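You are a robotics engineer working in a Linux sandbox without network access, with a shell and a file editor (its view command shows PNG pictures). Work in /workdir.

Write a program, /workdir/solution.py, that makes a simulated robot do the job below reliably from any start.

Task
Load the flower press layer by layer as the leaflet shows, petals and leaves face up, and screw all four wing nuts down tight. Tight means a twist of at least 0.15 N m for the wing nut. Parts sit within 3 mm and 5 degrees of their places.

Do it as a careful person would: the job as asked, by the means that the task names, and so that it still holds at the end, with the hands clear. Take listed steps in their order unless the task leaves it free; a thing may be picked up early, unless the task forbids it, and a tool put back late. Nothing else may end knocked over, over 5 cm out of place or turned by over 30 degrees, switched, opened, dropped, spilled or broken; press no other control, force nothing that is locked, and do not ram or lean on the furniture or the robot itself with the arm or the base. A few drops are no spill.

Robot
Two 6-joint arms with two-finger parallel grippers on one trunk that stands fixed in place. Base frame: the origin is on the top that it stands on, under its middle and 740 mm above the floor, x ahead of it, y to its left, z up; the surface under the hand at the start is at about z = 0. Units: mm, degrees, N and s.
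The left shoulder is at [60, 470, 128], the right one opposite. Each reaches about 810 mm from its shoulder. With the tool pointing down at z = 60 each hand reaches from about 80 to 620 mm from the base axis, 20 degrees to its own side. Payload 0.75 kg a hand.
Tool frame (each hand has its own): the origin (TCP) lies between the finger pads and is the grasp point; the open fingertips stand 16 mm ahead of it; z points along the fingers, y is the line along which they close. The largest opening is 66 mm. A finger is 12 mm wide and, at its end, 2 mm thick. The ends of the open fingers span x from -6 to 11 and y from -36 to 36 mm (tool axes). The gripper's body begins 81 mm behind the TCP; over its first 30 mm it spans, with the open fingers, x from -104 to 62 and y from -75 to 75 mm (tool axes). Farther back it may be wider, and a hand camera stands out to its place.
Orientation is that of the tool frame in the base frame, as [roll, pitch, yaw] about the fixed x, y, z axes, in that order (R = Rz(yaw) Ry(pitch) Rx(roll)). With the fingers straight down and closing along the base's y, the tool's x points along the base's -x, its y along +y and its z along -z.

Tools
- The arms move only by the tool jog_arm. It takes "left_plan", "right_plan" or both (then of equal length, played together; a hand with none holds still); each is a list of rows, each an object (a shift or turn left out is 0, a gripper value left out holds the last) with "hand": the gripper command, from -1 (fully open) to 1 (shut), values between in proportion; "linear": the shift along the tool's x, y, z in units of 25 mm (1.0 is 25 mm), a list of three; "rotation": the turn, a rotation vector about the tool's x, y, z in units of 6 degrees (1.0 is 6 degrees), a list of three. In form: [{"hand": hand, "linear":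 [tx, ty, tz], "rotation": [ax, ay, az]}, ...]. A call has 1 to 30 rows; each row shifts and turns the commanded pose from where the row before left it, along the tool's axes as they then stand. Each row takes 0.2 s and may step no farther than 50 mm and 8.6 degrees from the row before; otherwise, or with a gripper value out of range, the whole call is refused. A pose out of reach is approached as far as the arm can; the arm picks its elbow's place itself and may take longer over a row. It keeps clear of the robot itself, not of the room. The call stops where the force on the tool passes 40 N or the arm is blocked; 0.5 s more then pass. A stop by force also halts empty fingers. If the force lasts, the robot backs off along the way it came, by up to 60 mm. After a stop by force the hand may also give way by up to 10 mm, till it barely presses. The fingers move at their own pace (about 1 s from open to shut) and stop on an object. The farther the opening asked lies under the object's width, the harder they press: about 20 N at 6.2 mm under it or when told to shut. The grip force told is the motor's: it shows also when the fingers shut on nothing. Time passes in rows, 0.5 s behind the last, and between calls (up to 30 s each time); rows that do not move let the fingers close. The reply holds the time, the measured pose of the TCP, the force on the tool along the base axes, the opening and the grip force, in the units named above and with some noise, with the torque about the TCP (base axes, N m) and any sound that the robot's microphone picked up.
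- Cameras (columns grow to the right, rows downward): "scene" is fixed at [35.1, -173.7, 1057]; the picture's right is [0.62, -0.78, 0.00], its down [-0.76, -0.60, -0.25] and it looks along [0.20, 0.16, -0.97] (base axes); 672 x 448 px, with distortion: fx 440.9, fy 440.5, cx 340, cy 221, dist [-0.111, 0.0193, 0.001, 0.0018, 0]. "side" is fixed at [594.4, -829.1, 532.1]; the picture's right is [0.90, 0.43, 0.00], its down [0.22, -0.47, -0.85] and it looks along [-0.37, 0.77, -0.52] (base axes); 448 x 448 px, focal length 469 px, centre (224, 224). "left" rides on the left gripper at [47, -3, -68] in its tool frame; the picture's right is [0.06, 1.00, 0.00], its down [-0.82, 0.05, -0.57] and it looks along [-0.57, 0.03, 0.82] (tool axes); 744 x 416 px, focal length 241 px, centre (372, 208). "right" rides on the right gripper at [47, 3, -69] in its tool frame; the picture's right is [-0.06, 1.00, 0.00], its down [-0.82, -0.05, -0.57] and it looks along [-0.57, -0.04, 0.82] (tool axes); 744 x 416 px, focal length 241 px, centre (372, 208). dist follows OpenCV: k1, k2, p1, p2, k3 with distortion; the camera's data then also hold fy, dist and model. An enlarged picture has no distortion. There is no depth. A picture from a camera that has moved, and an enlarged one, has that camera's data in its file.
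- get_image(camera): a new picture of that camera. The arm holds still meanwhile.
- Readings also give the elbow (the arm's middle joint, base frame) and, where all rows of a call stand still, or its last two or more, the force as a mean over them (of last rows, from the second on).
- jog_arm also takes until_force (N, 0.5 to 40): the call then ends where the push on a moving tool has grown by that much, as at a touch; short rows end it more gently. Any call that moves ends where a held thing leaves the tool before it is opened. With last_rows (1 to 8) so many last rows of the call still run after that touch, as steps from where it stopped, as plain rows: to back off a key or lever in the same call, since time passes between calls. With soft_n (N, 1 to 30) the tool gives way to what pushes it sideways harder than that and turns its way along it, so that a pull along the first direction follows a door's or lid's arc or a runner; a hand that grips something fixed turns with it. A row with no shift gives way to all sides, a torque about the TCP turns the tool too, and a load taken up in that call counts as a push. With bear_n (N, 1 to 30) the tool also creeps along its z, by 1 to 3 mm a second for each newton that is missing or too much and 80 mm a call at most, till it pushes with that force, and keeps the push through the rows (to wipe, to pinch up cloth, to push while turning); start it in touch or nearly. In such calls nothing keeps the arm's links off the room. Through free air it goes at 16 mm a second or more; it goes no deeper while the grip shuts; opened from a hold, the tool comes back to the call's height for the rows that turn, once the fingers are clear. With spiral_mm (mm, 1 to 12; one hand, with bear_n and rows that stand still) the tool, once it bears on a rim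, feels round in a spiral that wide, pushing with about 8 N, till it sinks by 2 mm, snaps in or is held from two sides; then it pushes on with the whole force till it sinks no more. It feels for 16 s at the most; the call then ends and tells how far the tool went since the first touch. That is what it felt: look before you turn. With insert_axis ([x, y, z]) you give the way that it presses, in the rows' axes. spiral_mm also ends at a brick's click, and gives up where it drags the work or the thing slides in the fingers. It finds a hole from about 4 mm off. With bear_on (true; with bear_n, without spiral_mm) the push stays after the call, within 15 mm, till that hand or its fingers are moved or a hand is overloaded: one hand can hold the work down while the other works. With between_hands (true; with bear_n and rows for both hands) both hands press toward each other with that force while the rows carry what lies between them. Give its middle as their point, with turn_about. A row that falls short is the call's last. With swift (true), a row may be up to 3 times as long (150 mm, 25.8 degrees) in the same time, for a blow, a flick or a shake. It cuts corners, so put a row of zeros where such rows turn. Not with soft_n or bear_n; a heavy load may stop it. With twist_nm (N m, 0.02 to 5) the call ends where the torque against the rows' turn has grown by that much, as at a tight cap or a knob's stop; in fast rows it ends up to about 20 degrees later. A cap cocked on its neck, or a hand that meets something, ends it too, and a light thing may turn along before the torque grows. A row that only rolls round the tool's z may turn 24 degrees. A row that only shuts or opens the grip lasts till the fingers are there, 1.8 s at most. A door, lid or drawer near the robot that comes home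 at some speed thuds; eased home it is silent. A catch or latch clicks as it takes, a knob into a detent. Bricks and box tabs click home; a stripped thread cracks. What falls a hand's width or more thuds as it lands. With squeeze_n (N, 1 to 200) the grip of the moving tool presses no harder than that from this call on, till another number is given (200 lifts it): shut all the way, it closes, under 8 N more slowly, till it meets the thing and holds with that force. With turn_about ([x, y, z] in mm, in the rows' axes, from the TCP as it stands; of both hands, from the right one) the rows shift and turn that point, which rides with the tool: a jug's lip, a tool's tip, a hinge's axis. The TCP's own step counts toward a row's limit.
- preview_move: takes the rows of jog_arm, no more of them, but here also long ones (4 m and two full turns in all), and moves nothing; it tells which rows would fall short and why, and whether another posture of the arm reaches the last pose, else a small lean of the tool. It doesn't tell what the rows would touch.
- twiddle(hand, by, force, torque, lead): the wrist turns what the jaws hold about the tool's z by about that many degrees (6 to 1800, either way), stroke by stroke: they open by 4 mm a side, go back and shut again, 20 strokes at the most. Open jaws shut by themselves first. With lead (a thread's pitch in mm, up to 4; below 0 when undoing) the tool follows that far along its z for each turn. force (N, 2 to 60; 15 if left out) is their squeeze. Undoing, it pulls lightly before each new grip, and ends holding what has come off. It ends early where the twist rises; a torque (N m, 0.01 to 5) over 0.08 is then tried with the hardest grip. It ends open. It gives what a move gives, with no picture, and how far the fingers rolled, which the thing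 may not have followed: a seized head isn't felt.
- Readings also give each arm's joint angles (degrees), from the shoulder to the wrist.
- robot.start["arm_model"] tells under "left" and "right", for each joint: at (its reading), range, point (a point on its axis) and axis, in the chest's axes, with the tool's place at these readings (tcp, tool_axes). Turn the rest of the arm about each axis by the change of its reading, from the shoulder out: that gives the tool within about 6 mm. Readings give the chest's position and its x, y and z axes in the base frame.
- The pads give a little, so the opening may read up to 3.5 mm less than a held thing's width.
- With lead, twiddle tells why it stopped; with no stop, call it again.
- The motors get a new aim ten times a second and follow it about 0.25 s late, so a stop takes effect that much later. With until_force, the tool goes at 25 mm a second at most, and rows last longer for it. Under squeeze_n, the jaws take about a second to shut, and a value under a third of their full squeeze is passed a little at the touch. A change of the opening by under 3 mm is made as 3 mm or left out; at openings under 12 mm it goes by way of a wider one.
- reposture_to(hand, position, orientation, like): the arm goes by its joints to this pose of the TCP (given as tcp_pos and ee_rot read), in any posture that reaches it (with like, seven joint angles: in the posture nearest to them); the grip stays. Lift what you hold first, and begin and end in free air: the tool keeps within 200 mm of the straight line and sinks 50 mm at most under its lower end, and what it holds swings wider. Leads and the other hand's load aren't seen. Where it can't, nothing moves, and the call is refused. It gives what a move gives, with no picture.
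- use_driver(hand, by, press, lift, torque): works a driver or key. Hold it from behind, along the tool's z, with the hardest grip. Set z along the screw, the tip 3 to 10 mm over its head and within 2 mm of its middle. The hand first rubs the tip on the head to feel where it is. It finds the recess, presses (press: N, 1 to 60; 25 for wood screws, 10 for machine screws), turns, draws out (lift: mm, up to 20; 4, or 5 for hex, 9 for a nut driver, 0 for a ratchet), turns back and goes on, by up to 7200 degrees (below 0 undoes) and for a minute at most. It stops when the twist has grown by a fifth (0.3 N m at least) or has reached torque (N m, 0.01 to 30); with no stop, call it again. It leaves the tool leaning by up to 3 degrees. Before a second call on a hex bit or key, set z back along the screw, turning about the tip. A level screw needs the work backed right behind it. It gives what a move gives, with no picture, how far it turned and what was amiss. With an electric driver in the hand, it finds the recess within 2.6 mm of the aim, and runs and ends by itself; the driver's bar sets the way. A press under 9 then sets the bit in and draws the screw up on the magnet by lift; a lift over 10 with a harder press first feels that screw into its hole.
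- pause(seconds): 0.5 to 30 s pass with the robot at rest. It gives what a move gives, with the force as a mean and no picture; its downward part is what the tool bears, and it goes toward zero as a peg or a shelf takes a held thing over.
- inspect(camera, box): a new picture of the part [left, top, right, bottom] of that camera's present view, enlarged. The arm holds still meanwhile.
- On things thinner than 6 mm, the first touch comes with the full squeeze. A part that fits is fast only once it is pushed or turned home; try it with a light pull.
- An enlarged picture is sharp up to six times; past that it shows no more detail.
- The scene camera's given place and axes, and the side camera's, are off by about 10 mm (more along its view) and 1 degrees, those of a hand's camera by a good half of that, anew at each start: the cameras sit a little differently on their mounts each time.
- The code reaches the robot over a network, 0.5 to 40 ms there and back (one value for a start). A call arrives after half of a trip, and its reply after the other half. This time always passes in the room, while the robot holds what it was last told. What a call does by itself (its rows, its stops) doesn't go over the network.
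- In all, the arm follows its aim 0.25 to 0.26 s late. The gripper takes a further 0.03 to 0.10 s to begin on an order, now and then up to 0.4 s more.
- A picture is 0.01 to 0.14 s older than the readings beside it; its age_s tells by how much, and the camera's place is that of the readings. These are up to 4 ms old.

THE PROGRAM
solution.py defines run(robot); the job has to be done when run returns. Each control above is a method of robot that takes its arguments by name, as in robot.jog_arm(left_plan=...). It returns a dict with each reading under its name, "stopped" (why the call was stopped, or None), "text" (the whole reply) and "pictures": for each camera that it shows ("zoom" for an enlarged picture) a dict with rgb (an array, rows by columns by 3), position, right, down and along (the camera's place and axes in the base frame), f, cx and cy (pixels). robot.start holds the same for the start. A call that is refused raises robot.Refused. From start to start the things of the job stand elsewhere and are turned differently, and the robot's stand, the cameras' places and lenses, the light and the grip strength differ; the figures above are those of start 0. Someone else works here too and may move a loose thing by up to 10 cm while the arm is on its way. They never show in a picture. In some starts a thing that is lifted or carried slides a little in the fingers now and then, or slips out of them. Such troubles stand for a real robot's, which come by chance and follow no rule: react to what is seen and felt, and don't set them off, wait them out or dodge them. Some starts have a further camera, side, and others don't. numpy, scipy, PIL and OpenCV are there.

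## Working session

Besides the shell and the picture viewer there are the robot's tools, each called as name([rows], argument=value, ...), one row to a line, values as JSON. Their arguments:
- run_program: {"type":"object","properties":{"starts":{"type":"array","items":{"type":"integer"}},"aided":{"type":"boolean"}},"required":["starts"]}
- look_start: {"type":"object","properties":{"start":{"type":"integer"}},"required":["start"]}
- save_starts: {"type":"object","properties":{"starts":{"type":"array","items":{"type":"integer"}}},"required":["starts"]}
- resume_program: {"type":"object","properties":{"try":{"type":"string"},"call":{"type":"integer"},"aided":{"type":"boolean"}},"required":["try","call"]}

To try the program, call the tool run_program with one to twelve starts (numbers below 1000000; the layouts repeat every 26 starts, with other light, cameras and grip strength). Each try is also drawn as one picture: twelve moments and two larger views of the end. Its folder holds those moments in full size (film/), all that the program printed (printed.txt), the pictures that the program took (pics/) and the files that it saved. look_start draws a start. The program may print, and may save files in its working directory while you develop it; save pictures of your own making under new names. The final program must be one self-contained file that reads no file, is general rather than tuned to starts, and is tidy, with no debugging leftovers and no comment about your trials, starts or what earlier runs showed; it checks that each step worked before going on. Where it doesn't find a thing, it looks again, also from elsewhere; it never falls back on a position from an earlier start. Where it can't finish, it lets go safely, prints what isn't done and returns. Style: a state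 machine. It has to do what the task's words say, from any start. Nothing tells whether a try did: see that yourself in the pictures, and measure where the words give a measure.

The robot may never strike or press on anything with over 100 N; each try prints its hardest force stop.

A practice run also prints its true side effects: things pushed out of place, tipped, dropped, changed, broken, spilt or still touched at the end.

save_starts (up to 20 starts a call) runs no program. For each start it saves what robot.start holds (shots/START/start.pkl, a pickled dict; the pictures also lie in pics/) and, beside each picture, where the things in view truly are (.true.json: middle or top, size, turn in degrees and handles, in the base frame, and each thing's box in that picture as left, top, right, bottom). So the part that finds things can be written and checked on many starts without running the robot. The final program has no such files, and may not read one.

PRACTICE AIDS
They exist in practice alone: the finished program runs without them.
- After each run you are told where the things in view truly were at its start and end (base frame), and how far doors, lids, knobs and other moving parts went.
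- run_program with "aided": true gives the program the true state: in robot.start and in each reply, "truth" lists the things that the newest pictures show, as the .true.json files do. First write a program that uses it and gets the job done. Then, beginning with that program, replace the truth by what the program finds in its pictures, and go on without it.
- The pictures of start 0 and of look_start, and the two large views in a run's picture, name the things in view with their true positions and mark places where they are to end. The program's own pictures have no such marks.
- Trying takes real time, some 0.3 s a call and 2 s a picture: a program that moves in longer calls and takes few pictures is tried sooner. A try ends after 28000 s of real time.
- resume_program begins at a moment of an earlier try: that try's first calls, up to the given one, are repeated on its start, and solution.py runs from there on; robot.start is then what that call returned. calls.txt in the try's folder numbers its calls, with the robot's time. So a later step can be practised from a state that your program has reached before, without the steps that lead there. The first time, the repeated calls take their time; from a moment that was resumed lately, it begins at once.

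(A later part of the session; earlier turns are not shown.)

View /workdir/v/m0.png

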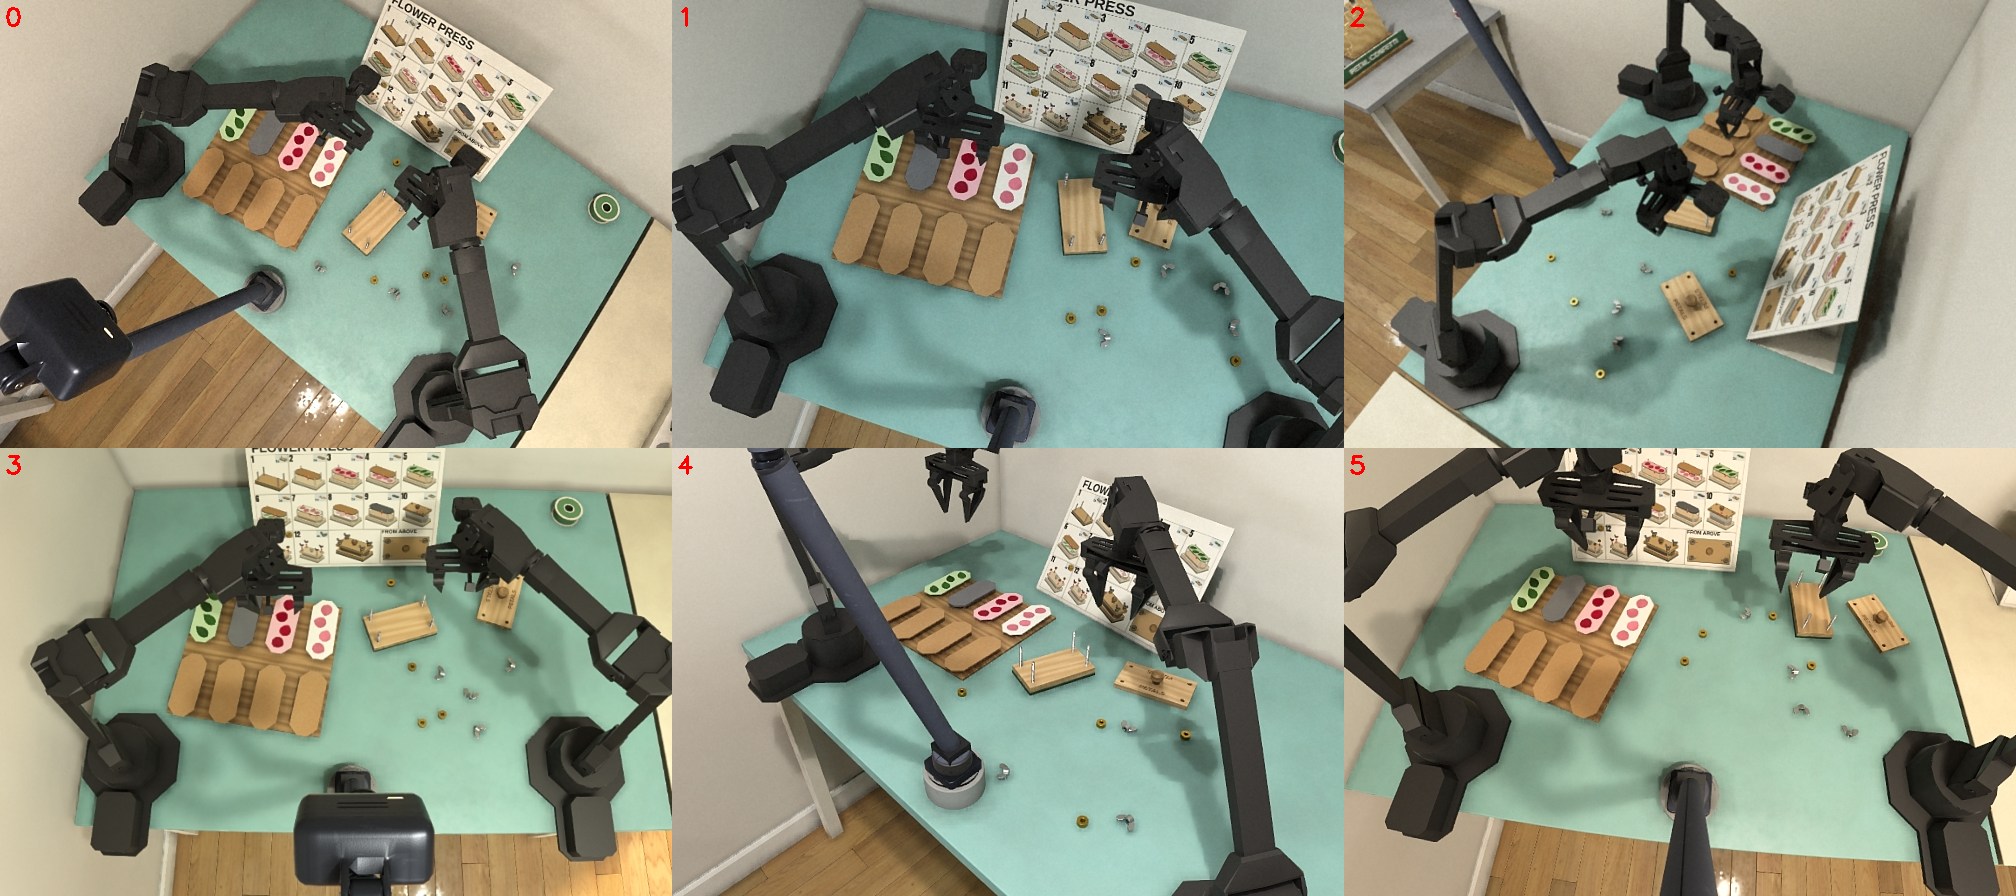

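View /workdir/v/m6.png

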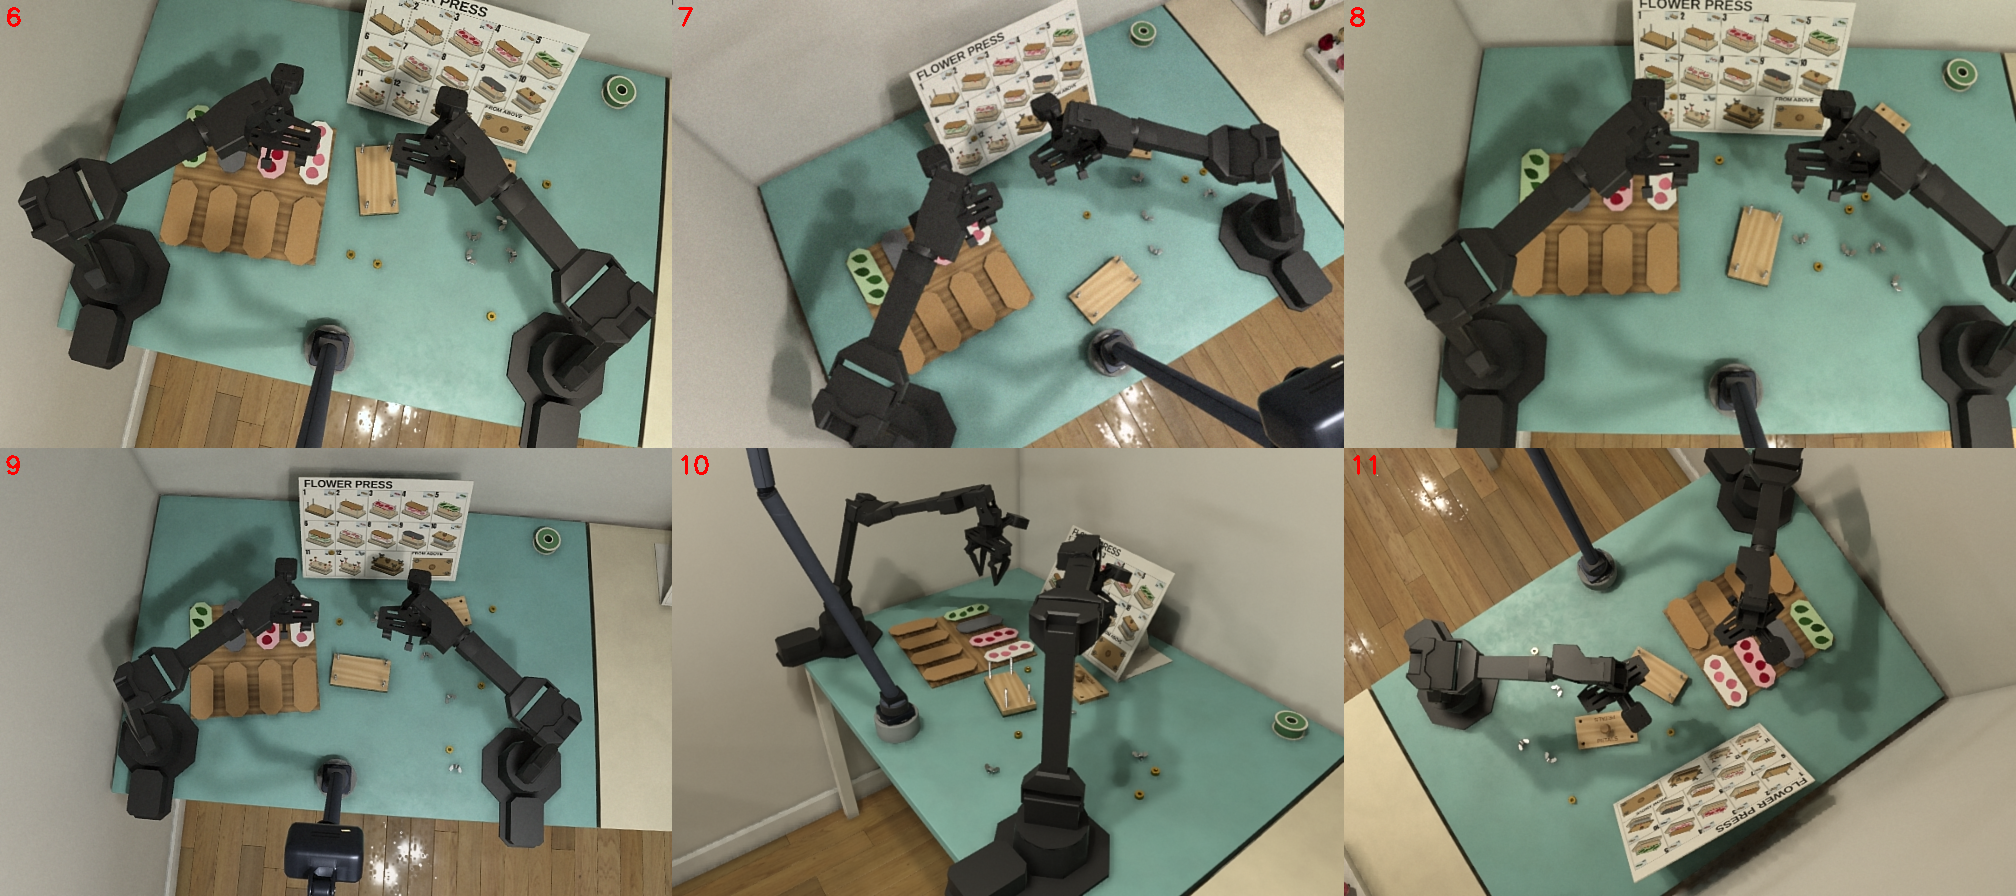

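```bash
cd /workdir; cat > tr.py <<'E'
import json,glob
for s in range(26):
    t=json.load(open(f'shots/{s}/pics/000_scene.true.json'))['things']
    print('==',s,len(t))
    for n in ['press base','top board','press card','blotter','press pad','collar','wing nut']:
        print('  ',n,[(tuple(int(c) for c in x['centre']),int(x['yaw']),x['tilt'])+((tuple(x['size']),) if n in('press base','top board') else ()) for x in t if x['name']==n])
    o=[x for x in t if x['name'] not in ['press base','top board','press card','blotter','press pad','collar','wing nut']]
    if o: print(o)
E
python3 tr.py
```

```text
== 0 16
   press base [((299, -99, 37), -4, 0, (152.0, 84.0, 73.0))]
   top board [((465, -259, 19), -82, 0, (150.0, 82.0, 38.0))]
   press card [((181, 56, 18), 9, 0), ((165, 144, 18), 11, 0), ((148, 233, 18), 12, 0), ((132, 321, 18), 9, 0)]
   blotter [((338, 177, 17), 9, 0), ((305, 354, 17), 12, 0), ((354, 88, 17), 12, 0)]
   press pad [((321, 265, 19), 11, 0)]
   collar [((464, -47, 5), -123, 0), ((186, -185, 5), -80, 0), ((292, -318, 5), -16, 0), ((274, -276, 5), -7, 0)]
   wing nut [((129, -61, 7), 88, 90), ((191, -244, 7), -99, 90)]
== 1 16
   press base [((395, -29, 37), 19, 0, (152.0, 84.0, 73.0))]
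   top board [((453, -173, 19), -6, 0, (150.0, 82.0, 38.0))]
   press card [((262, 114, 18), 1, 0), ((258, 204, 18), 3, 0), ((254, 293, 18), 4, 0), ((250, 383, 18), 1, 0)]
   blotter [((434, 212, 17), 1, 0), ((426, 392, 17), 4, 0), ((438, 122, 17), 4, 0)]
   press pad [((430, 302, 19), 3, 0)]
   collar [((196, -58, 5), 78, 0), ((225, -109, 5), 68, 0), ((334, -150, 5), 116, 0), ((200, -364, 5), -113, 0)]
   wing nut [((178, -125, 7), -161, 90), ((335, -209, 7), -30, 90)]
== 2 16
   press base [((304, 70, 37), -169, 0, (152.0, 84.0, 73.0))]
   top board [((425, -143, 19), 145, 0, (150.0, 82.0, 38.0))]
   press card [((243, 240, 18), -8, 0), ((254, 329, 18), -7, 0), ((265, 419, 18), -5, 0), ((276, 508, 18), -8, 0)]
   blotter [((428, 308, 17), -8, 0), ((450, 487, 17), -5, 0), ((418, 219, 17), -5, 0)]
   press pad [((439, 397, 19), -7, 0)]
   collar [((187, -258, 5), 115, 0), ((476, -27, 5), 87, 0), ((328, -366, 5), 156, 0), ((70, -188, 5), -84, 0)]
   wing nut [((113, -12, 7), -163, 90), ((287, -109, 7), 163, 90)]
== 3 16
   press base [((374, -107, 37), 107, 0, (152.0, 84.0, 73.0))]
   top board [((453, -347, 19), 162, 0, (150.0, 82.0, 38.0))]
   press card [((187, 94, 18), -10, 0), ((200, 183, 18), -9, 0), ((213, 272, 18), -7, 0), ((227, 361, 18), -10, 0)]
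   blotter [((374, 157, 17), -10, 0), ((401, 335, 17), -7, 0), ((361, 68, 17), -7, 0)]
   press pad [((388, 246, 19), -9, 0)]
   collar [((488, -90, 5), 101, 0), ((276, -132, 5), -32, 0), ((167, -192, 5), 78, 0), ((148, -149, 5), 5, 0)]
   wing nut [((213, -257, 7), 65, 90), ((261, -193, 7), 161, 90)]
== 4 16
   press base [((336, 77, 37), 159, 0, (152.0, 84.0, 73.0))]
   top board [((448, -100, 19), 106, 0, (150.0, 82.0, 38.0))]
   press card [((256, 234, 18), 1, 0), ((251, 324, 18), 3, 0), ((247, 414, 18), 4, 0), ((243, 504, 18), 1, 0)]
   blotter [((427, 332, 17), 1, 0), ((419, 512, 17), 4, 0), ((431, 242, 17), 4, 0)]
   press pad [((423, 422, 19), 3, 0)]
   collar [((162, 166, 5), -81, 0), ((282, -87, 5), 96, 0), ((87, -199, 5), -6, 0), ((364, -218, 5), -79, 0)]
   wing nut [((73, -39, 7), -145, 90), ((308, -129, 7), 87, 90)]
== 5 16
   press base [((443, -244, 37), 3, 0, (152.0, 84.0, 73.0))]
   top board [((429, -409, 19), -156, 0, (150.0, 82.0, 38.0))]
   press card [((193, 207, 18), -16, 0), ((216, 294, 18), -15, 0), ((239, 381, 18), -13, 0), ((262, 468, 18), -16, 0)]
   blotter [((386, 249, 17), -16, 0), ((432, 423, 17), -13, 0), ((363, 162, 17), -13, 0)]
   press pad [((409, 336, 19), -15, 0)]
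   collar [((417, -157, 5), -44, 0), ((274, 35, 5), -128, 0), ((350, 2, 5), -132, 0), ((293, -238, 5), 154, 0)]
   wing nut [((415, -94, 7), 150, 90), ((273, -196, 7), -178, 90)]
== 6 16
   press base [((371, -27, 37), 15, 0, (152.0, 84.0, 73.0))]
   top board [((439, -248, 19), -90, 0, (150.0, 82.0, 38.0))]
   press card [((229, 104, 18), 2, 0), ((224, 194, 18), 3, 0), ((219, 284, 18), 5, 0), ((214, 374, 18), 2, 0)]
   blotter [((400, 203, 17), 2, 0), ((390, 383, 17), 5, 0), ((404, 113, 17), 5, 0)]
   press pad [((395, 293, 19), 3, 0)]
   collar [((132, -317, 5), 70, 0), ((192, -63, 5), -10, 0), ((201, -5, 5), 81, 0), ((441, -400, 5), 180, 0)]
   wing nut [((293, -255, 7), 98, 90), ((246, -254, 7), 28, 90)]
== 7 16
   press base [((127, -61, 37), 102, 0, (152.0, 84.0, 73.0))]
   top board [((435, -305, 19), -127, 0, (150.0, 82.0, 38.0))]
   press card [((252, 125, 18), 2, 0), ((246, 215, 18), 4, 0), ((240, 304, 18), 5, 0), ((235, 394, 18), 2, 0)]
   blotter [((422, 225, 17), 2, 0), ((411, 405, 17), 5, 0), ((427, 136, 17), 5, 0)]
   press pad [((416, 315, 19), 4, 0)]
   collar [((270, -387, 5), 34, 0), ((265, -440, 5), -133, 0), ((305, -120, 5), 145, 0), ((455, -117, 5), 174, 0)]
   wing nut [((151, -217, 7), 41, 90), ((233, -246, 7), 21, 90)]
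== 8 16
   press base [((286, -48, 37), -14, 0, (152.0, 84.0, 73.0))]
   top board [((541, -328, 19), 137, 0, (150.0, 82.0, 38.0))]
   press card [((259, 142, 18), 0, 0), ((256, 232, 18), 2, 0), ((253, 322, 18), 3, 0), ((251, 412, 18), 0, 0)]
   blotter [((432, 237, 17), 0, 0), ((427, 417, 17), 3, 0), ((435, 147, 17), 3, 0)]
   press pad [((429, 327, 19), 2, 0)]
   collar [((479, 22, 5), -23, 0), ((396, -289, 5), -84, 0), ((244, -176, 5), 137, 0), ((367, -250, 5), 50, 0)]
   wing nut [((303, -144, 7), 99, 90), ((277, -239, 7), 60, 90)]
== 9 16
   press base [((279, -42, 37), 86, 0, (152.0, 84.0, 73.0))]
   top board [((456, -251, 19), -74, 0, (150.0, 82.0, 38.0))]
   press card [((237, 100, 18), 7, 0), ((224, 189, 18), 8, 0), ((211, 278, 18), 10, 0), ((198, 367, 18), 7, 0)]
   blotter [((398, 215, 17), 7, 0), ((372, 393, 17), 10, 0), ((411, 125, 17), 10, 0)]
   press pad [((385, 304, 19), 8, 0)]
   collar [((96, -283, 5), 150, 0), ((418, 23, 5), -57, 0), ((269, -362, 5), -107, 0), ((485, -392, 5), 99, 0)]
   wing nut [((438, -73, 7), 159, 90), ((339, -213, 7), -79, 90)]
== 10 16
   press base [((274, -53, 37), -107, 0, (152.0, 84.0, 73.0))]
   top board [((443, -118, 19), -102, 0, (150.0, 82.0, 38.0))]
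   press card [((210, 119, 18), -8, 0), ((221, 208, 18), -7, 0), ((232, 298, 18), -5, 0), ((243, 387, 18), -8, 0)]
   blotter [((396, 187, 17), -8, 0), ((418, 366, 17), -5, 0), ((385, 98, 17), -5, 0)]
   press pad [((407, 276, 19), -7, 0)]
   collar [((380, 10, 5), -108, 0), ((353, -450, 5), -6, 0), ((279, -475, 5), 55, 0), ((202, -186, 5), 173, 0)]
   wing nut [((341, -198, 7), 6, 90), ((92, -240, 7), 119, 90)]
== 11 16
   press base [((315, -25, 37), -155, 0, (152.0, 84.0, 73.0))]
   top board [((362, -203, 19), 65, 0, (150.0, 82.0, 38.0))]
   press card [((250, 118, 18), -2, 0), ((251, 208, 18), -1, 0), ((253, 298, 18), 1, 0), ((254, 388, 18), -2, 0)]
   blotter [((427, 205, 17), -2, 0), ((430, 385, 17), 1, 0), ((426, 115, 17), 1, 0)]
   press pad [((429, 295, 19), -1, 0)]
   collar [((463, -370, 5), -141, 0), ((458, -73, 5), 53, 0), ((90, -251, 5), 3, 0)]
   wing nut [((142, -170, 7), 21, 90), ((209, -254, 7), 7, 90), ((345, -362, 7), -157, 90)]
== 12 16
   press base [((313, 31, 37), 121, 0, (152.0, 84.0, 73.0))]
   top board [((385, -265, 19), -29, 0, (150.0, 82.0, 38.0))]
   press card [((254, 213, 18), -5, 0), ((260, 302, 18), -4, 0), ((266, 392, 18), -2, 0), ((273, 482, 18), -5, 0)]
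   blotter [((436, 290, 17), -5, 0), ((448, 470, 17), -2, 0), ((430, 201, 17), -2, 0)]
   press pad [((442, 380, 19), -4, 0)]
   collar [((104, -349, 5), 179, 0), ((284, -117, 5), 112, 0), ((80, -145, 5), 129, 0), ((207, -230, 5), 131, 0)]
   wing nut [((88, -11, 7), -42, 90), ((338, -152, 7), 141, 90)]
== 13 16
   press base [((397, -59, 37), 164, 0, (152.0, 84.0, 73.0))]
   top board [((438, -250, 19), -116, 0, (150.0, 82.0, 38.0))]
   press card [((261, 88, 18), 10, 0), ((243, 176, 18), 11, 0), ((225, 264, 18), 13, 0), ((208, 352, 18), 10, 0)]
   blotter [((416, 211, 17), 10, 0), ((380, 387, 17), 13, 0), ((433, 122, 17), 13, 0)]
   press pad [((398, 299, 19), 11, 0)]
   collar [((212, -357, 5), 136, 0), ((335, -410, 5), 166, 0), ((226, -42, 5), 50, 0), ((328, -205, 5), 118, 0)]
   wing nut [((185, -139, 7), 11, 90), ((258, -204, 7), 60, 90)]
== 14 16
   press base [((301, -51, 37), -112, 0, (152.0, 84.0, 73.0))]
   top board [((402, -330, 19), -105, 0, (150.0, 82.0, 38.0))]
   press card [((205, 131, 18), -8, 0), ((216, 221, 18), -7, 0), ((226, 310, 18), -5, 0), ((237, 400, 18), -8, 0)]
   blotter [((391, 200, 17), -8, 0), ((412, 379, 17), -5, 0), ((380, 111, 17), -5, 0)]
   press pad [((401, 290, 19), -7, 0)]
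   collar [((303, -375, 5), -157, 0), ((481, -34, 5), -109, 0), ((151, -105, 5), -70, 0), ((215, -477, 5), 21, 0)]
   wing nut [((243, -187, 7), 20, 90), ((326, -212, 7), 167, 90)]
== 15 16
   press base [((411, -154, 37), 95, 0, (152.0, 84.0, 73.0))]
   top board [((475, -406, 19), -98, 0, (150.0, 82.0, 38.0))]
   press card [((200, 48, 18), -5, 0), ((205, 138, 18), -3, 0), ((210, 228, 18), -2, 0), ((215, 318, 18), -5, 0)]
   blotter [((380, 128, 17), -5, 0), ((391, 308, 17), -2, 0), ((375, 38, 17), -2, 0)]
   press pad [((386, 218, 19), -3, 0)]
   collar [((333, -262, 5), 67, 0), ((128, -277, 5), -75, 0), ((487, -159, 5), -147, 0), ((273, -32, 5), -78, 0)]
   wing nut [((324, -187, 7), -16, 90), ((225, -261, 7), 178, 90)]
== 16 16
   press base [((325, -49, 37), 70, 0, (152.0, 84.0, 73.0))]
   top board [((374, -422, 19), -18, 0, (150.0, 82.0, 38.0))]
   press card [((266, 115, 18), -1, 0), ((264, 205, 18), 1, 0), ((263, 295, 18), 2, 0), ((262, 385, 18), -1, 0)]
   blotter [((440, 207, 17), -1, 0), ((438, 387, 17), 2, 0), ((442, 117, 17), 2, 0)]
   press pad [((439, 297, 19), 1, 0)]
   collar [((146, -57, 5), -56, 0), ((180, -252, 5), -67, 0), ((203, 25, 5), 160, 0), ((265, -174, 5), -85, 0)]
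   wing nut [((381, -192, 7), 165, 90), ((75, -217, 7), 14, 90)]
== 17 16
   press base [((427, -51, 37), -68, 0, (152.0, 84.0, 73.0))]
   top board [((430, -461, 19), -96, 0, (150.0, 82.0, 38.0))]
   press card [((204, 122, 18), -7, 0), ((213, 211, 18), -5, 0), ((221, 301, 18), -4, 0), ((230, 390, 18), -7, 0)]
   blotter [((388, 195, 17), -7, 0), ((405, 374, 17), -4, 0), ((379, 105, 17), -4, 0)]
   press pad [((396, 284, 19), -5, 0)]
   collar [((483, -262, 5), 148, 0), ((212, -46, 5), 177, 0), ((311, -133, 5), -142, 0), ((245, -307, 5), -69, 0)]
   wing nut [((393, -180, 7), 13, 90), ((222, -173, 7), 158, 90)]
== 18 16
   press base [((326, -38, 37), -154, 0, (152.0, 84.0, 73.0))]
   top board [((437, -308, 19), -88, 0, (150.0, 82.0, 38.0))]
   press card [((190, 132, 18), -13, 0), ((207, 220, 18), -11, 0), ((224, 308, 18), -10, 0), ((241, 397, 18), -13, 0)]
   blotter [((380, 186, 17), -13, 0), ((414, 363, 17), -10, 0), ((362, 98, 17), -10, 0)]
   press pad [((397, 275, 19), -11, 0)]
   collar [((312, -327, 5), -71, 0), ((447, -69, 5), 69, 0), ((386, -169, 5), -97, 0), ((446, -140, 5), 172, 0)]
   wing nut [((140, -199, 7), 72, 90), ((309, -384, 7), -78, 90)]
== 19 16
   press base [((367, -22, 37), -10, 0, (152.0, 84.0, 73.0))]
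   top board [((269, -514, 19), 21, 0, (150.0, 82.0, 38.0))]
   press card [((215, 93, 18), 1, 0), ((211, 183, 18), 2, 0), ((207, 273, 18), 4, 0), ((203, 363, 18), 1, 0)]
   blotter [((387, 191, 17), 1, 0), ((379, 370, 17), 4, 0), ((390, 101, 17), 4, 0)]
   press pad [((383, 280, 19), 2, 0)]
   collar [((118, -262, 5), -98, 0), ((220, -202, 5), 78, 0), ((204, -348, 5), -107, 0), ((247, -110, 5), 80, 0)]
   wing nut [((263, -163, 7), -164, 90), ((188, -258, 7), -148, 90)]
== 20 16
   press base [((249, 58, 37), -128, 0, (152.0, 84.0, 73.0))]
   top board [((459, -231, 19), -177, 0, (150.0, 82.0, 38.0))]
   press card [((224, 233, 18), -10, 0), ((237, 322, 18), -8, 0), ((250, 411, 18), -7, 0), ((263, 501, 18), -10, 0)]
   blotter [((411, 297, 17), -10, 0), ((437, 475, 17), -7, 0), ((398, 208, 17), -7, 0)]
   press pad [((424, 386, 19), -8, 0)]
   collar [((431, -123, 5), -130, 0), ((174, -165, 5), -40, 0), ((508, -67, 5), -105, 0), ((412, -77, 5), 77, 0)]
   wing nut [((298, -150, 7), -25, 90), ((300, -201, 7), -23, 90)]
== 21 16
   press base [((236, -39, 37), -147, 0, (152.0, 84.0, 73.0))]
   top board [((438, -192, 19), -82, 0, (150.0, 82.0, 38.0))]
   press card [((255, 149, 18), -5, 0), ((261, 239, 18), -3, 0), ((266, 329, 18), -2, 0), ((271, 418, 18), -5, 0)]
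   blotter [((436, 228, 17), -5, 0), ((447, 408, 17), -2, 0), ((431, 139, 17), -2, 0)]
   press pad [((442, 318, 19), -3, 0)]
   collar [((229, -239, 5), 49, 0), ((291, 69, 5), 68, 0), ((326, -291, 5), 174, 0), ((355, -210, 5), -121, 0)]
   wing nut [((235, -143, 7), 7, 90), ((208, -324, 7), -50, 90)]
== 22 16
   press base [((315, -135, 37), 98, 0, (152.0, 84.0, 73.0))]
   top board [((400, -334, 19), 109, 0, (150.0, 82.0, 38.0))]
   press card [((184, 19, 18), -7, 0), ((192, 108, 18), -5, 0), ((201, 198, 18), -4, 0), ((209, 288, 18), -7, 0)]
   blotter [((368, 93, 17), -7, 0), ((384, 272, 17), -4, 0), ((360, 3, 17), -4, 0)]
   press pad [((376, 182, 19), -5, 0)]
   collar [((410, -75, 5), 53, 0), ((282, -439, 5), 118, 0), ((284, -301, 5), 148, 0), ((441, -165, 5), -4, 0)]
   wing nut [((179, -80, 7), -156, 90), ((154, -215, 7), 166, 90)]
== 23 16
   press base [((431, -151, 37), -119, 0, (152.0, 84.0, 73.0))]
   top board [((398, -323, 19), 159, 0, (150.0, 82.0, 38.0))]
   press card [((226, 128, 18), -6, 0), ((234, 217, 18), -5, 0), ((241, 307, 18), -3, 0), ((248, 397, 18), -6, 0)]
   blotter [((409, 203, 17), -6, 0), ((424, 382, 17), -3, 0), ((401, 113, 17), -3, 0)]
   press pad [((416, 293, 19), -5, 0)]
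   collar [((282, -121, 5), 152, 0), ((374, 35, 5), -56, 0), ((359, -499, 5), 147, 0), ((126, -295, 5), 161, 0)]
   wing nut [((226, -114, 7), 29, 90), ((171, -140, 7), 4, 90)]
== 24 16
   press base [((330, -45, 37), -90, 0, (152.0, 84.0, 73.0))]
   top board [((458, -266, 19), 1, 0, (150.0, 82.0, 38.0))]
   press card [((204, 113, 18), -6, 0), ((211, 203, 18), -5, 0), ((218, 293, 18), -3, 0), ((226, 382, 18), -6, 0)]
   blotter [((387, 189, 17), -6, 0), ((401, 368, 17), -3, 0), ((379, 99, 17), -3, 0)]
   press pad [((394, 278, 19), -5, 0)]
   collar [((192, -35, 5), -50, 0), ((230, 25, 5), 100, 0), ((395, -152, 5), -147, 0), ((242, -125, 5), 34, 0)]
   wing nut [((238, -72, 7), -124, 90), ((269, -218, 7), -146, 90)]
== 25 16
   press base [((395, 65, 37), 9, 0, (152.0, 84.0, 73.0))]
   top board [((404, -238, 19), 172, 0, (150.0, 82.0, 38.0))]
   press card [((252, 230, 18), -3, 0), ((254, 320, 18), -1, 0), ((256, 410, 18), 0, 0), ((258, 500, 18), -3, 0)]
   blotter [((430, 316, 17), -3, 0), ((434, 496, 17), 0, 0), ((428, 226, 17), 0, 0)]
   press pad [((432, 406, 19), -1, 0)]
   collar [((265, -396, 5), 28, 0), ((454, -100, 5), 102, 0), ((248, 37, 5), -106, 0), ((501, -66, 5), -14, 0)]
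   wing nut [((221, -48, 7), 108, 90), ((314, -53, 7), 129, 90)]
```

View /workdir/v/m12.png

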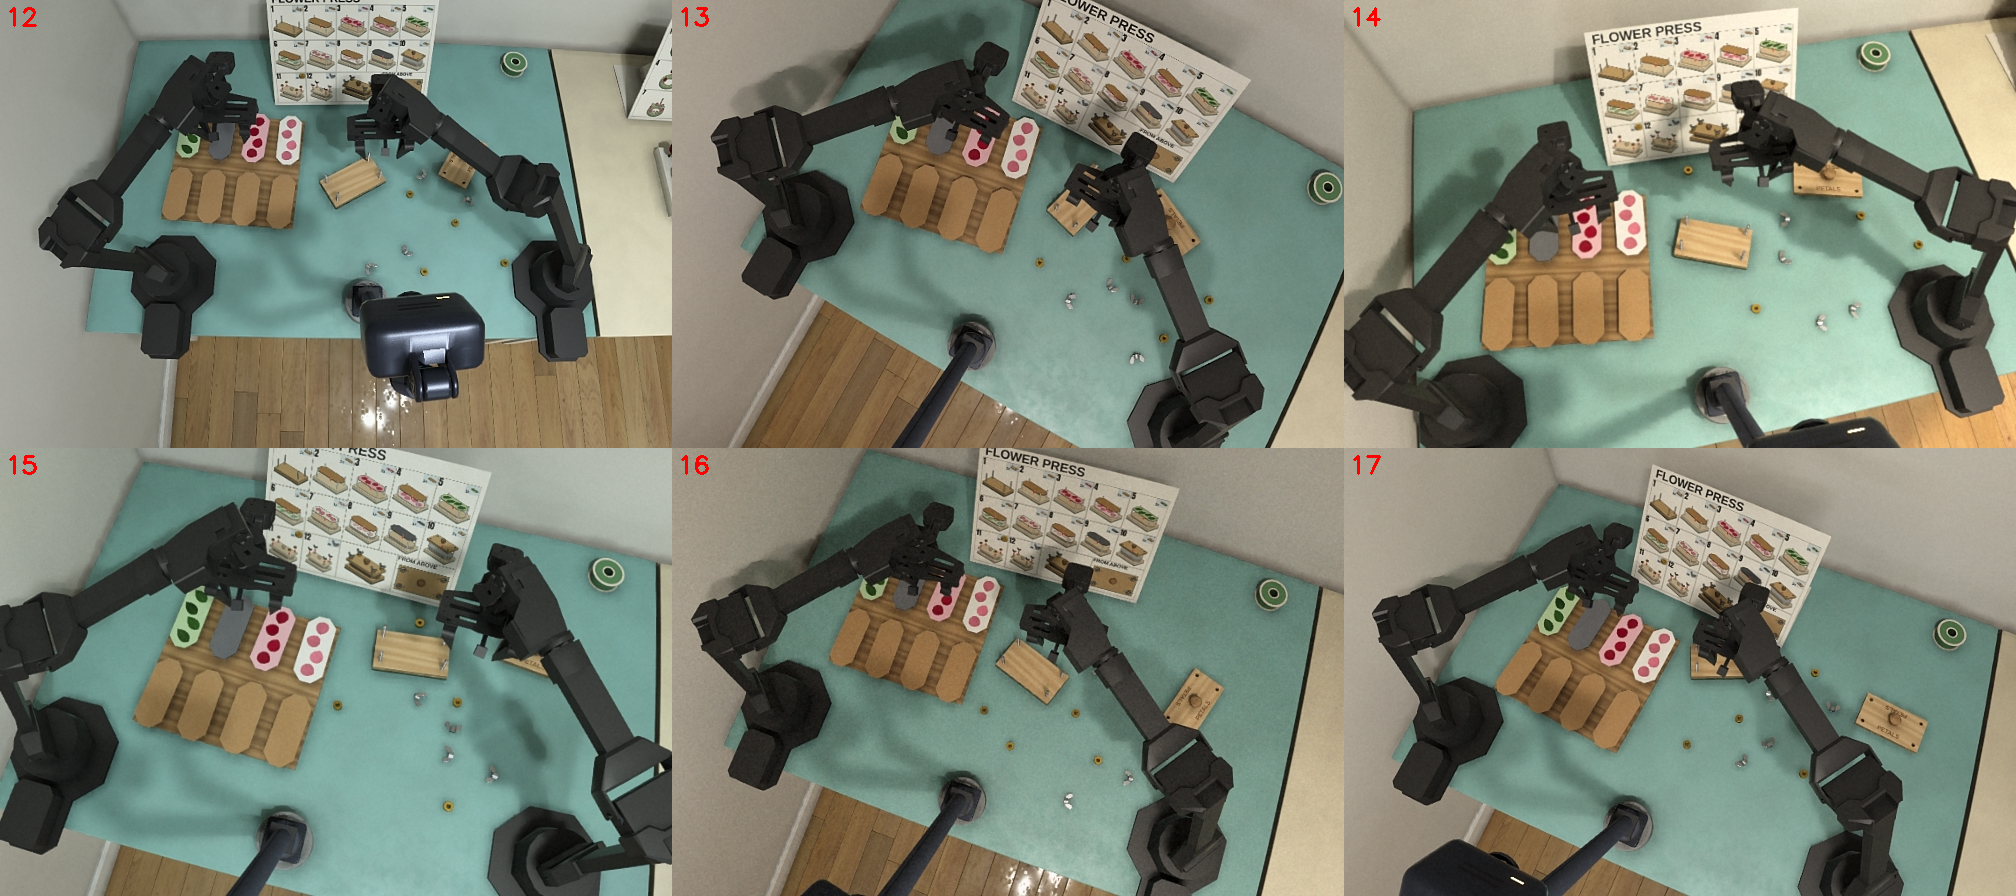

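View /workdir/v/m18.png

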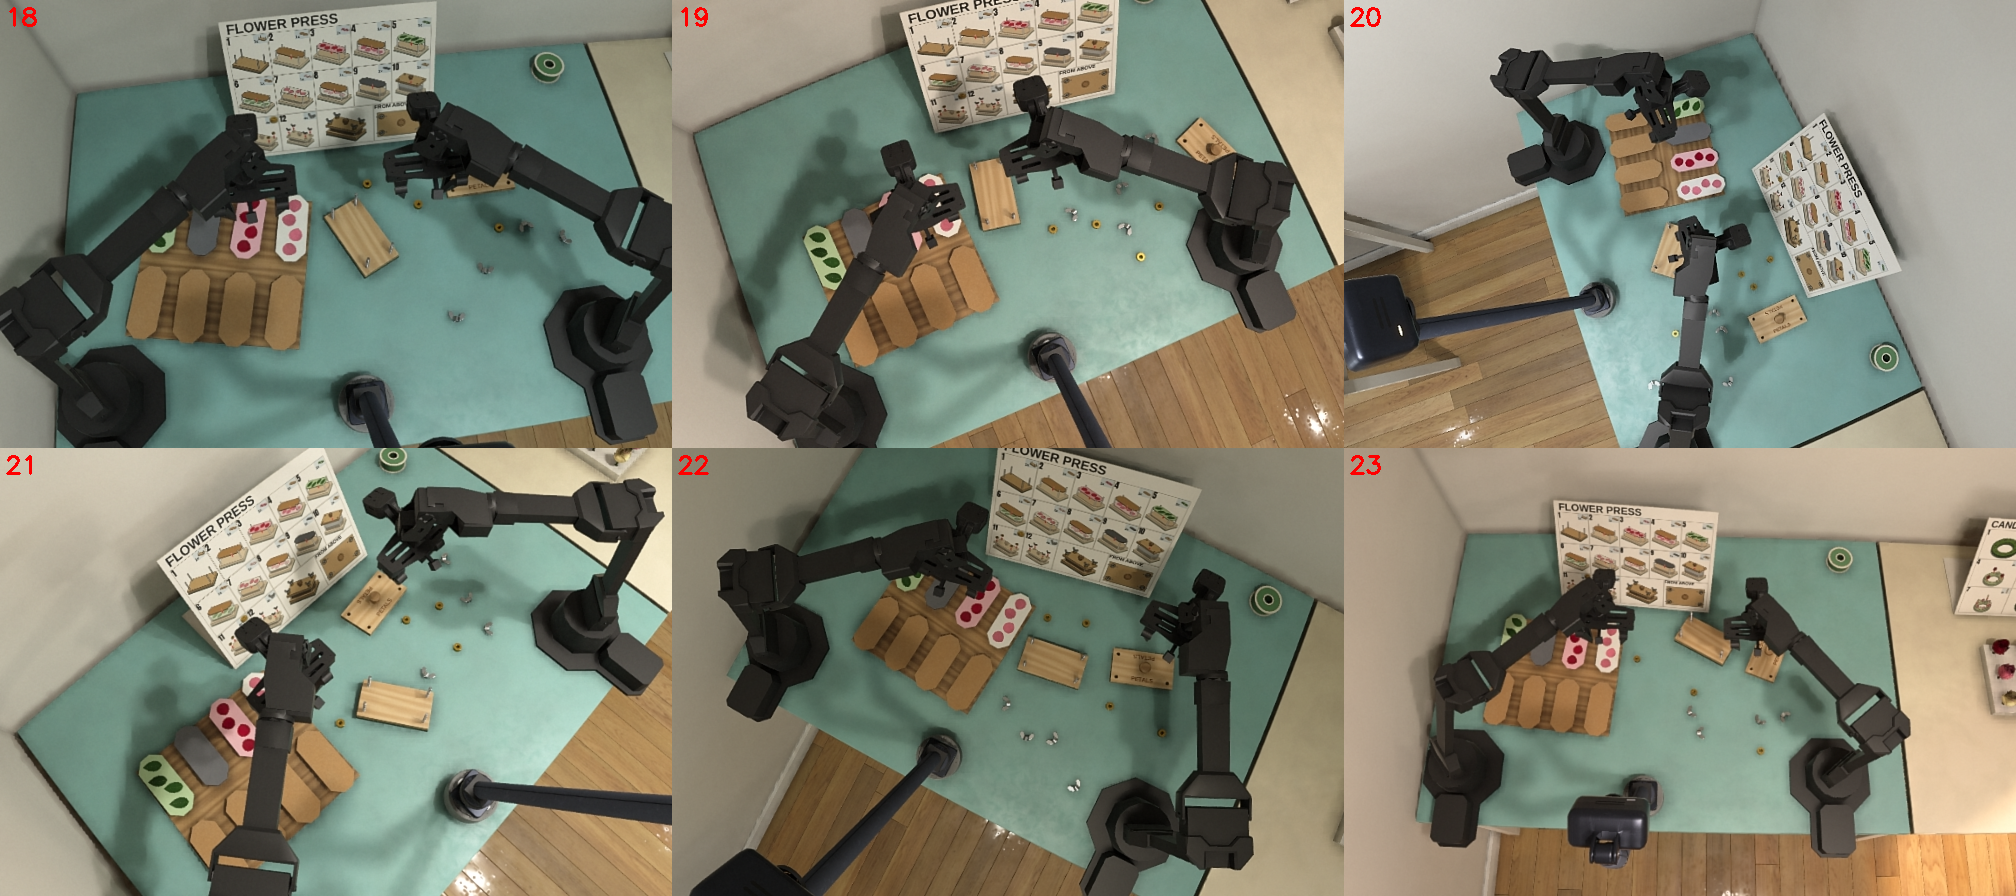

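```bash
cd /workdir; mkdir -p dev; cat > dev/base0.py <<'E'
import numpy as np, cv2, time, pickle, os
from scipy.spatial.transform import Rotation as Rot
def R_of(rpy): return Rot.from_euler('xyz',rpy,degrees=True).as_matrix()
def down(yaw=0,tilt=0):
    return Rot.from_euler('z',yaw,degrees=True).as_matrix()@Rot.from_euler('y',-tilt,degrees=True).as_matrix()@np.diag([-1.,1,-1])
class Bot:
    def __init__(s,robot):
        s.r=robot; s.st=dict(robot.start); s.grip={'left':-1,'right':-1}
    def pose(s,h): return np.array(s.st[h+'_tcp_pos']),R_of(s.st[h+'_ee_rot'])
    def rows(s,h,p1,R1,step=30,ang=8,p0=None,R0=None):
        if p0 is None: p0,R0=s.pose(h)
        rv=Rot.from_matrix(R0.T@R1).as_rotvec(degrees=True)
        n=int(max(1,np.ceil(np.linalg.norm(p1-p0)/step),np.ceil(np.linalg.norm(rv)/ang)))
        out=[];R=R0
        for i in range(n):
            out.append({'hand':s.grip[h],'linear':list(map(float,R.T@(p1-p0)/n/25)),'rotation':list(map(float,rv/n/6))})
            R=R@Rot.from_rotvec(rv/n,degrees=True).as_matrix()
        return out
    def jog(s,h,rows,**k):
        r=s.r.jog_arm(**{h+'_plan':rows},**k); s.st.update(r); return r
    def go(s,h,p,R,**k):
        rows=s.rows(h,np.array(p,float),R)
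        for i in range(0,len(rows),30): r=s.jog(h,rows[i:i+30],**k)
        print('go',h,np.round(p,1),'->',s.st[h+'_tcp_pos'],s.st[h+'_ee_rot'],r['stopped'],s.st[h+'_wrist_force'],s.st[h+'_joint angles'])
        return r
E
cat dev/base0.py > solution.py; cat >> solution.py <<'E'
def run(robot):
    b=Bot(robot)
    print(os.getcwd(), os.listdir('.'))
    print([m for m in dir(robot) if not m.startswith('_')])
    print(robot.start.get('truth'))
    t=time.time()
    r=b.go('left',[300,330,300],down(0)); print(time.time()-t); print(r['text']); print(r.keys(), r['pictures'].keys())
    r=b.go('right',[330,-30,250],down(0,35))
    t=time.time()
    r=robot.get_image(camera='right'); print(time.time()-t); print(r['text']); print(r.keys())
    r=robot.inspect(camera='right',box=[200,0,560,260]); print(r['text']); print({k:(v if k!='rgb' else v.shape) for k,v in r['pictures']['zoom'].items()})
    r=robot.inspect(camera='scene',box=[350,0,560,180]); print({k:(v if k!='rgb' else v.shape) for k,v in r['pictures']['zoom'].items()})
    r=robot.inspect(camera='scene',box=[350,50,450,150]); print({k:(v if k!='rgb' else v.shape) for k,v in r['pictures']['zoom'].items()})
    r=robot.inspect(camera='scene',box=[420,70,530,180])
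    r=robot.inspect(camera='scene',box=[360,260,460,320]); print({k:(v if k!='rgb' else v.shape) for k,v in r['pictures']['zoom'].items()})
    r=b.go('right',[210,-244,120],down(0,0))
    r=b.go('right',[205,-244,45],down(0,0))
    r=robot.get_image(camera='right')
    r=robot.inspect(camera='right',box=[272,20,472,180]); print({k:(v if k!='rgb' else v.shape) for k,v in r['pictures']['zoom'].items()})
    r=b.go('right',[290,-276,45],down(0,0))
    r=robot.inspect(camera='right',box=[272,20,472,180])
    r=b.go('right',[290,-276,150],down(0,0))
    r=b.go('right',[330,-99,130],down(0,0))
    r=robot.get_image(camera='right')
    r=robot.inspect(camera='right',box=[272,0,472,180])
    r=robot.inspect(camera='side',box=[170,130,360,280])
    r=robot.inspect(camera='side',box=[200,190,300,270])
    r=robot.inspect(camera='side',box=[260,160,360,220])
    r=robot.inspect(camera='side',box=[260,270,350,370])
    r=robot.inspect(camera='side',box=[200,370,270,420])
E
```

```text
(no output)
```

run_program(starts=[0], aided=true)

```text
start 0: the program ran to its end; ended at 13 s after 23 calls; force stops 0; side effects: none; picture: runs/004_start0/film.png
truly, at the start (base frame, mm): press base middle [299.0, -99.0, 37.0], turned -4.0 degrees; press card middle [181.0, 56.0, 18.0], turned 9.0 degrees; blotter middle [338.0, 177.0, 17.0], turned 9.0 degrees; press card middle [165.0, 144.0, 18.0], turned 11.0 degrees; blotter middle [305.0, 354.0, 17.0], turned 12.0 degrees; press card middle [148.0, 233.0, 18.0], turned 12.0 degrees; blotter middle [354.0, 88.0, 17.0], turned 12.0 degrees; press card middle [132.0, 321.0, 18.0], turned 9.0 degrees; press pad middle [321.0, 265.0, 19.0], turned 11.0 degrees; top board middle [465.0, -259.0, 19.0], turned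 -82.0 degrees; collar middle [464.0, -47.0, 5.0], turned -123.0 degrees; collar middle [186.0, -185.0, 5.0], turned -80.0 degrees; collar middle [292.0, -318.0, 5.0], turned -16.0 degrees; collar middle [274.0, -276.0, 5.0], turned -7.0 degrees; wing nut middle [129.0, -61.0, 7.0], turned 88.0 degrees; wing nut middle [191.0, -244.0, 7.0], turned -99.0 degrees
truly, at the end (base frame, mm): press base middle [299.0, -99.0, 37.0], turned -4.0 degrees; press card middle [181.0, 56.0, 18.0], turned 9.0 degrees; blotter middle [338.0, 177.0, 17.0], turned 9.0 degrees; press card middle [165.0, 144.0, 18.0], turned 11.0 degrees; blotter middle [305.0, 354.0, 17.0], turned 12.0 degrees; press card middle [148.0, 233.0, 18.0], turned 12.0 degrees; blotter middle [354.0, 88.0, 17.0], turned 12.0 degrees; press card middle [132.0, 321.0, 18.0], turned 9.0 degrees; press pad middle [321.0, 265.0, 19.0], turned 11.0 degrees; top board middle [465.0, -259.0, 19.0], turned -82.0 degrees; collar middle [464.0, -47.0, 5.0], turned -123.0 degrees; collar middle [186.0, -185.0, 5.0], turned -80.0 degrees; collar middle [292.0, -318.0, 5.0], turned -16.0 degrees; collar middle [274.0, -276.0, 5.0], turned -7.0 degrees; wing nut middle [129.0, -61.0, 7.0], turned 88.0 degrees; wing nut middle [191.0, -244.0, 7.0], turned -99.0 degrees
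lbow', 'right_tcp_pos', 'right_ee_rot', 'right_wrist_force', 'right_torque', 'right_finger_gap', 'right_grip_force', 'right_joint angles', 'right_elbow', "left joints allow a turn about the tool's z of", 'chest position', 'chest axes', 'truth', 'pictures']) dict_keys([])
go right [330 -30 250] -> [329.2, -31.8, 246.8] [-179.2, 34.4, -179.5] None [-3.7, -10.6, -4.2] [70.4, 22.1, 0.0, 62.5, -32.5, 84.1, 70.3]
0.3677384853363037
taken
dict_keys(['stopped', 'text', 'taken', 'truth', 'pictures'])
1.60 times; it has an f, cx and cy of its own
{'position': array([251.2, -29.4, 276.3]), 'right': array([0.0483, 0.9986, 0.0234]), 'down': array([ 0.3472, -0.0388,  0.937 ]), 'along': array([ 0.9366, -0.0371, -0.3485]), 'f': 385.1, 'cx': 359.2, 'cy': 332.8, 'age_s': 0.038, 'rgb': (416, 744, 3)}
{'position': array([  35.1, -173.7, 1057. ]), 'right': array([ 0.6234, -0.7819,  0.    ]), 'down': array([-0.7568, -0.6034, -0.2512]), 'along': array([ 0.1964,  0.1566, -0.9679]), 'f': 1021.8, 'cx': 55.0, 'cy': 543.1, 'age_s': 0.097, 'rgb': (448, 672, 3)}
{'position': array([  35.1, -173.7, 1057. ]), 'right': array([ 0.6234, -0.7819,  0.    ]), 'down': array([-0.7568, -0.6034, -0.2512]), 'along': array([ 0.1964,  0.1566, -0.9679]), 'f': 1897.3, 'cx': 72.3, 'cy': 754.9, 'age_s': 0.117, 'rgb': (448, 672, 3)}
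{'position': array([  35.1, -173.7, 1057. ]), 'right': array([ 0.6234, -0.7819,  0.    ]), 'down': array([-0.7568, -0.6034, -0.2512]), 'along': array([ 0.1964,  0.1566, -0.9679]), 'f': 2921.9, 'cx': -133.0, 'cy': -238.1, 'age_s': 0.08, 'rgb': (448, 672, 3)}
go right [ 210 -244  120] -> [210.6, -238.1, 120.3] [179.6, 0.8, -179.9] None [3.7, 5.7, 0.9] [57.3, -11.9, 0.0, 124.2, -0.5, 66.9, 57.3]
go right [ 205 -244   45] -> [206.7, -244.3, 48.6] [179.1, 0.3, -179.7] None [-0.4, 1.2, 3.0] [56.8, -5.7, 0.0, 133.6, 0.3, 51.3, 56.2]
{'position': array([ 158.9, -243.3,  116.5]), 'right': array([0.0542, 0.9984, 0.0161]), 'down': array([ 0.8139, -0.0535,  0.5785]), 'along': array([ 0.5785, -0.0182, -0.8155]), 'f': 625.8, 'cx': 372.0, 'cy': 488.8, 'age_s': 0.029, 'rgb': (416, 744, 3)}
go right [ 290 -276   45] -> [285.6, -277.5, 39.6] [180.0, -0.5, 179.4] None [-4.4, -3.7, 0.0] [40.2, 0.8, 0.0, 127.9, 0.5, 51.7, 40.5]
go right [ 290 -276  150] -> [292.1, -276.7, 144.3] [-179.1, -1.0, 179.9] None [1.4, 0.2, -4.9] [39.8, -7.4, 0.0, 114.7, 0.0, 74.1, 39.9]
go right [330 -99 130] -> [328.9, -101.3, 137.9] [179.6, 0.8, -179.6] None [-4.5, -6.9, -3.0] [54.1, 19.9, 0.0, 80.2, -0.4, 79.1, 53.7]
```

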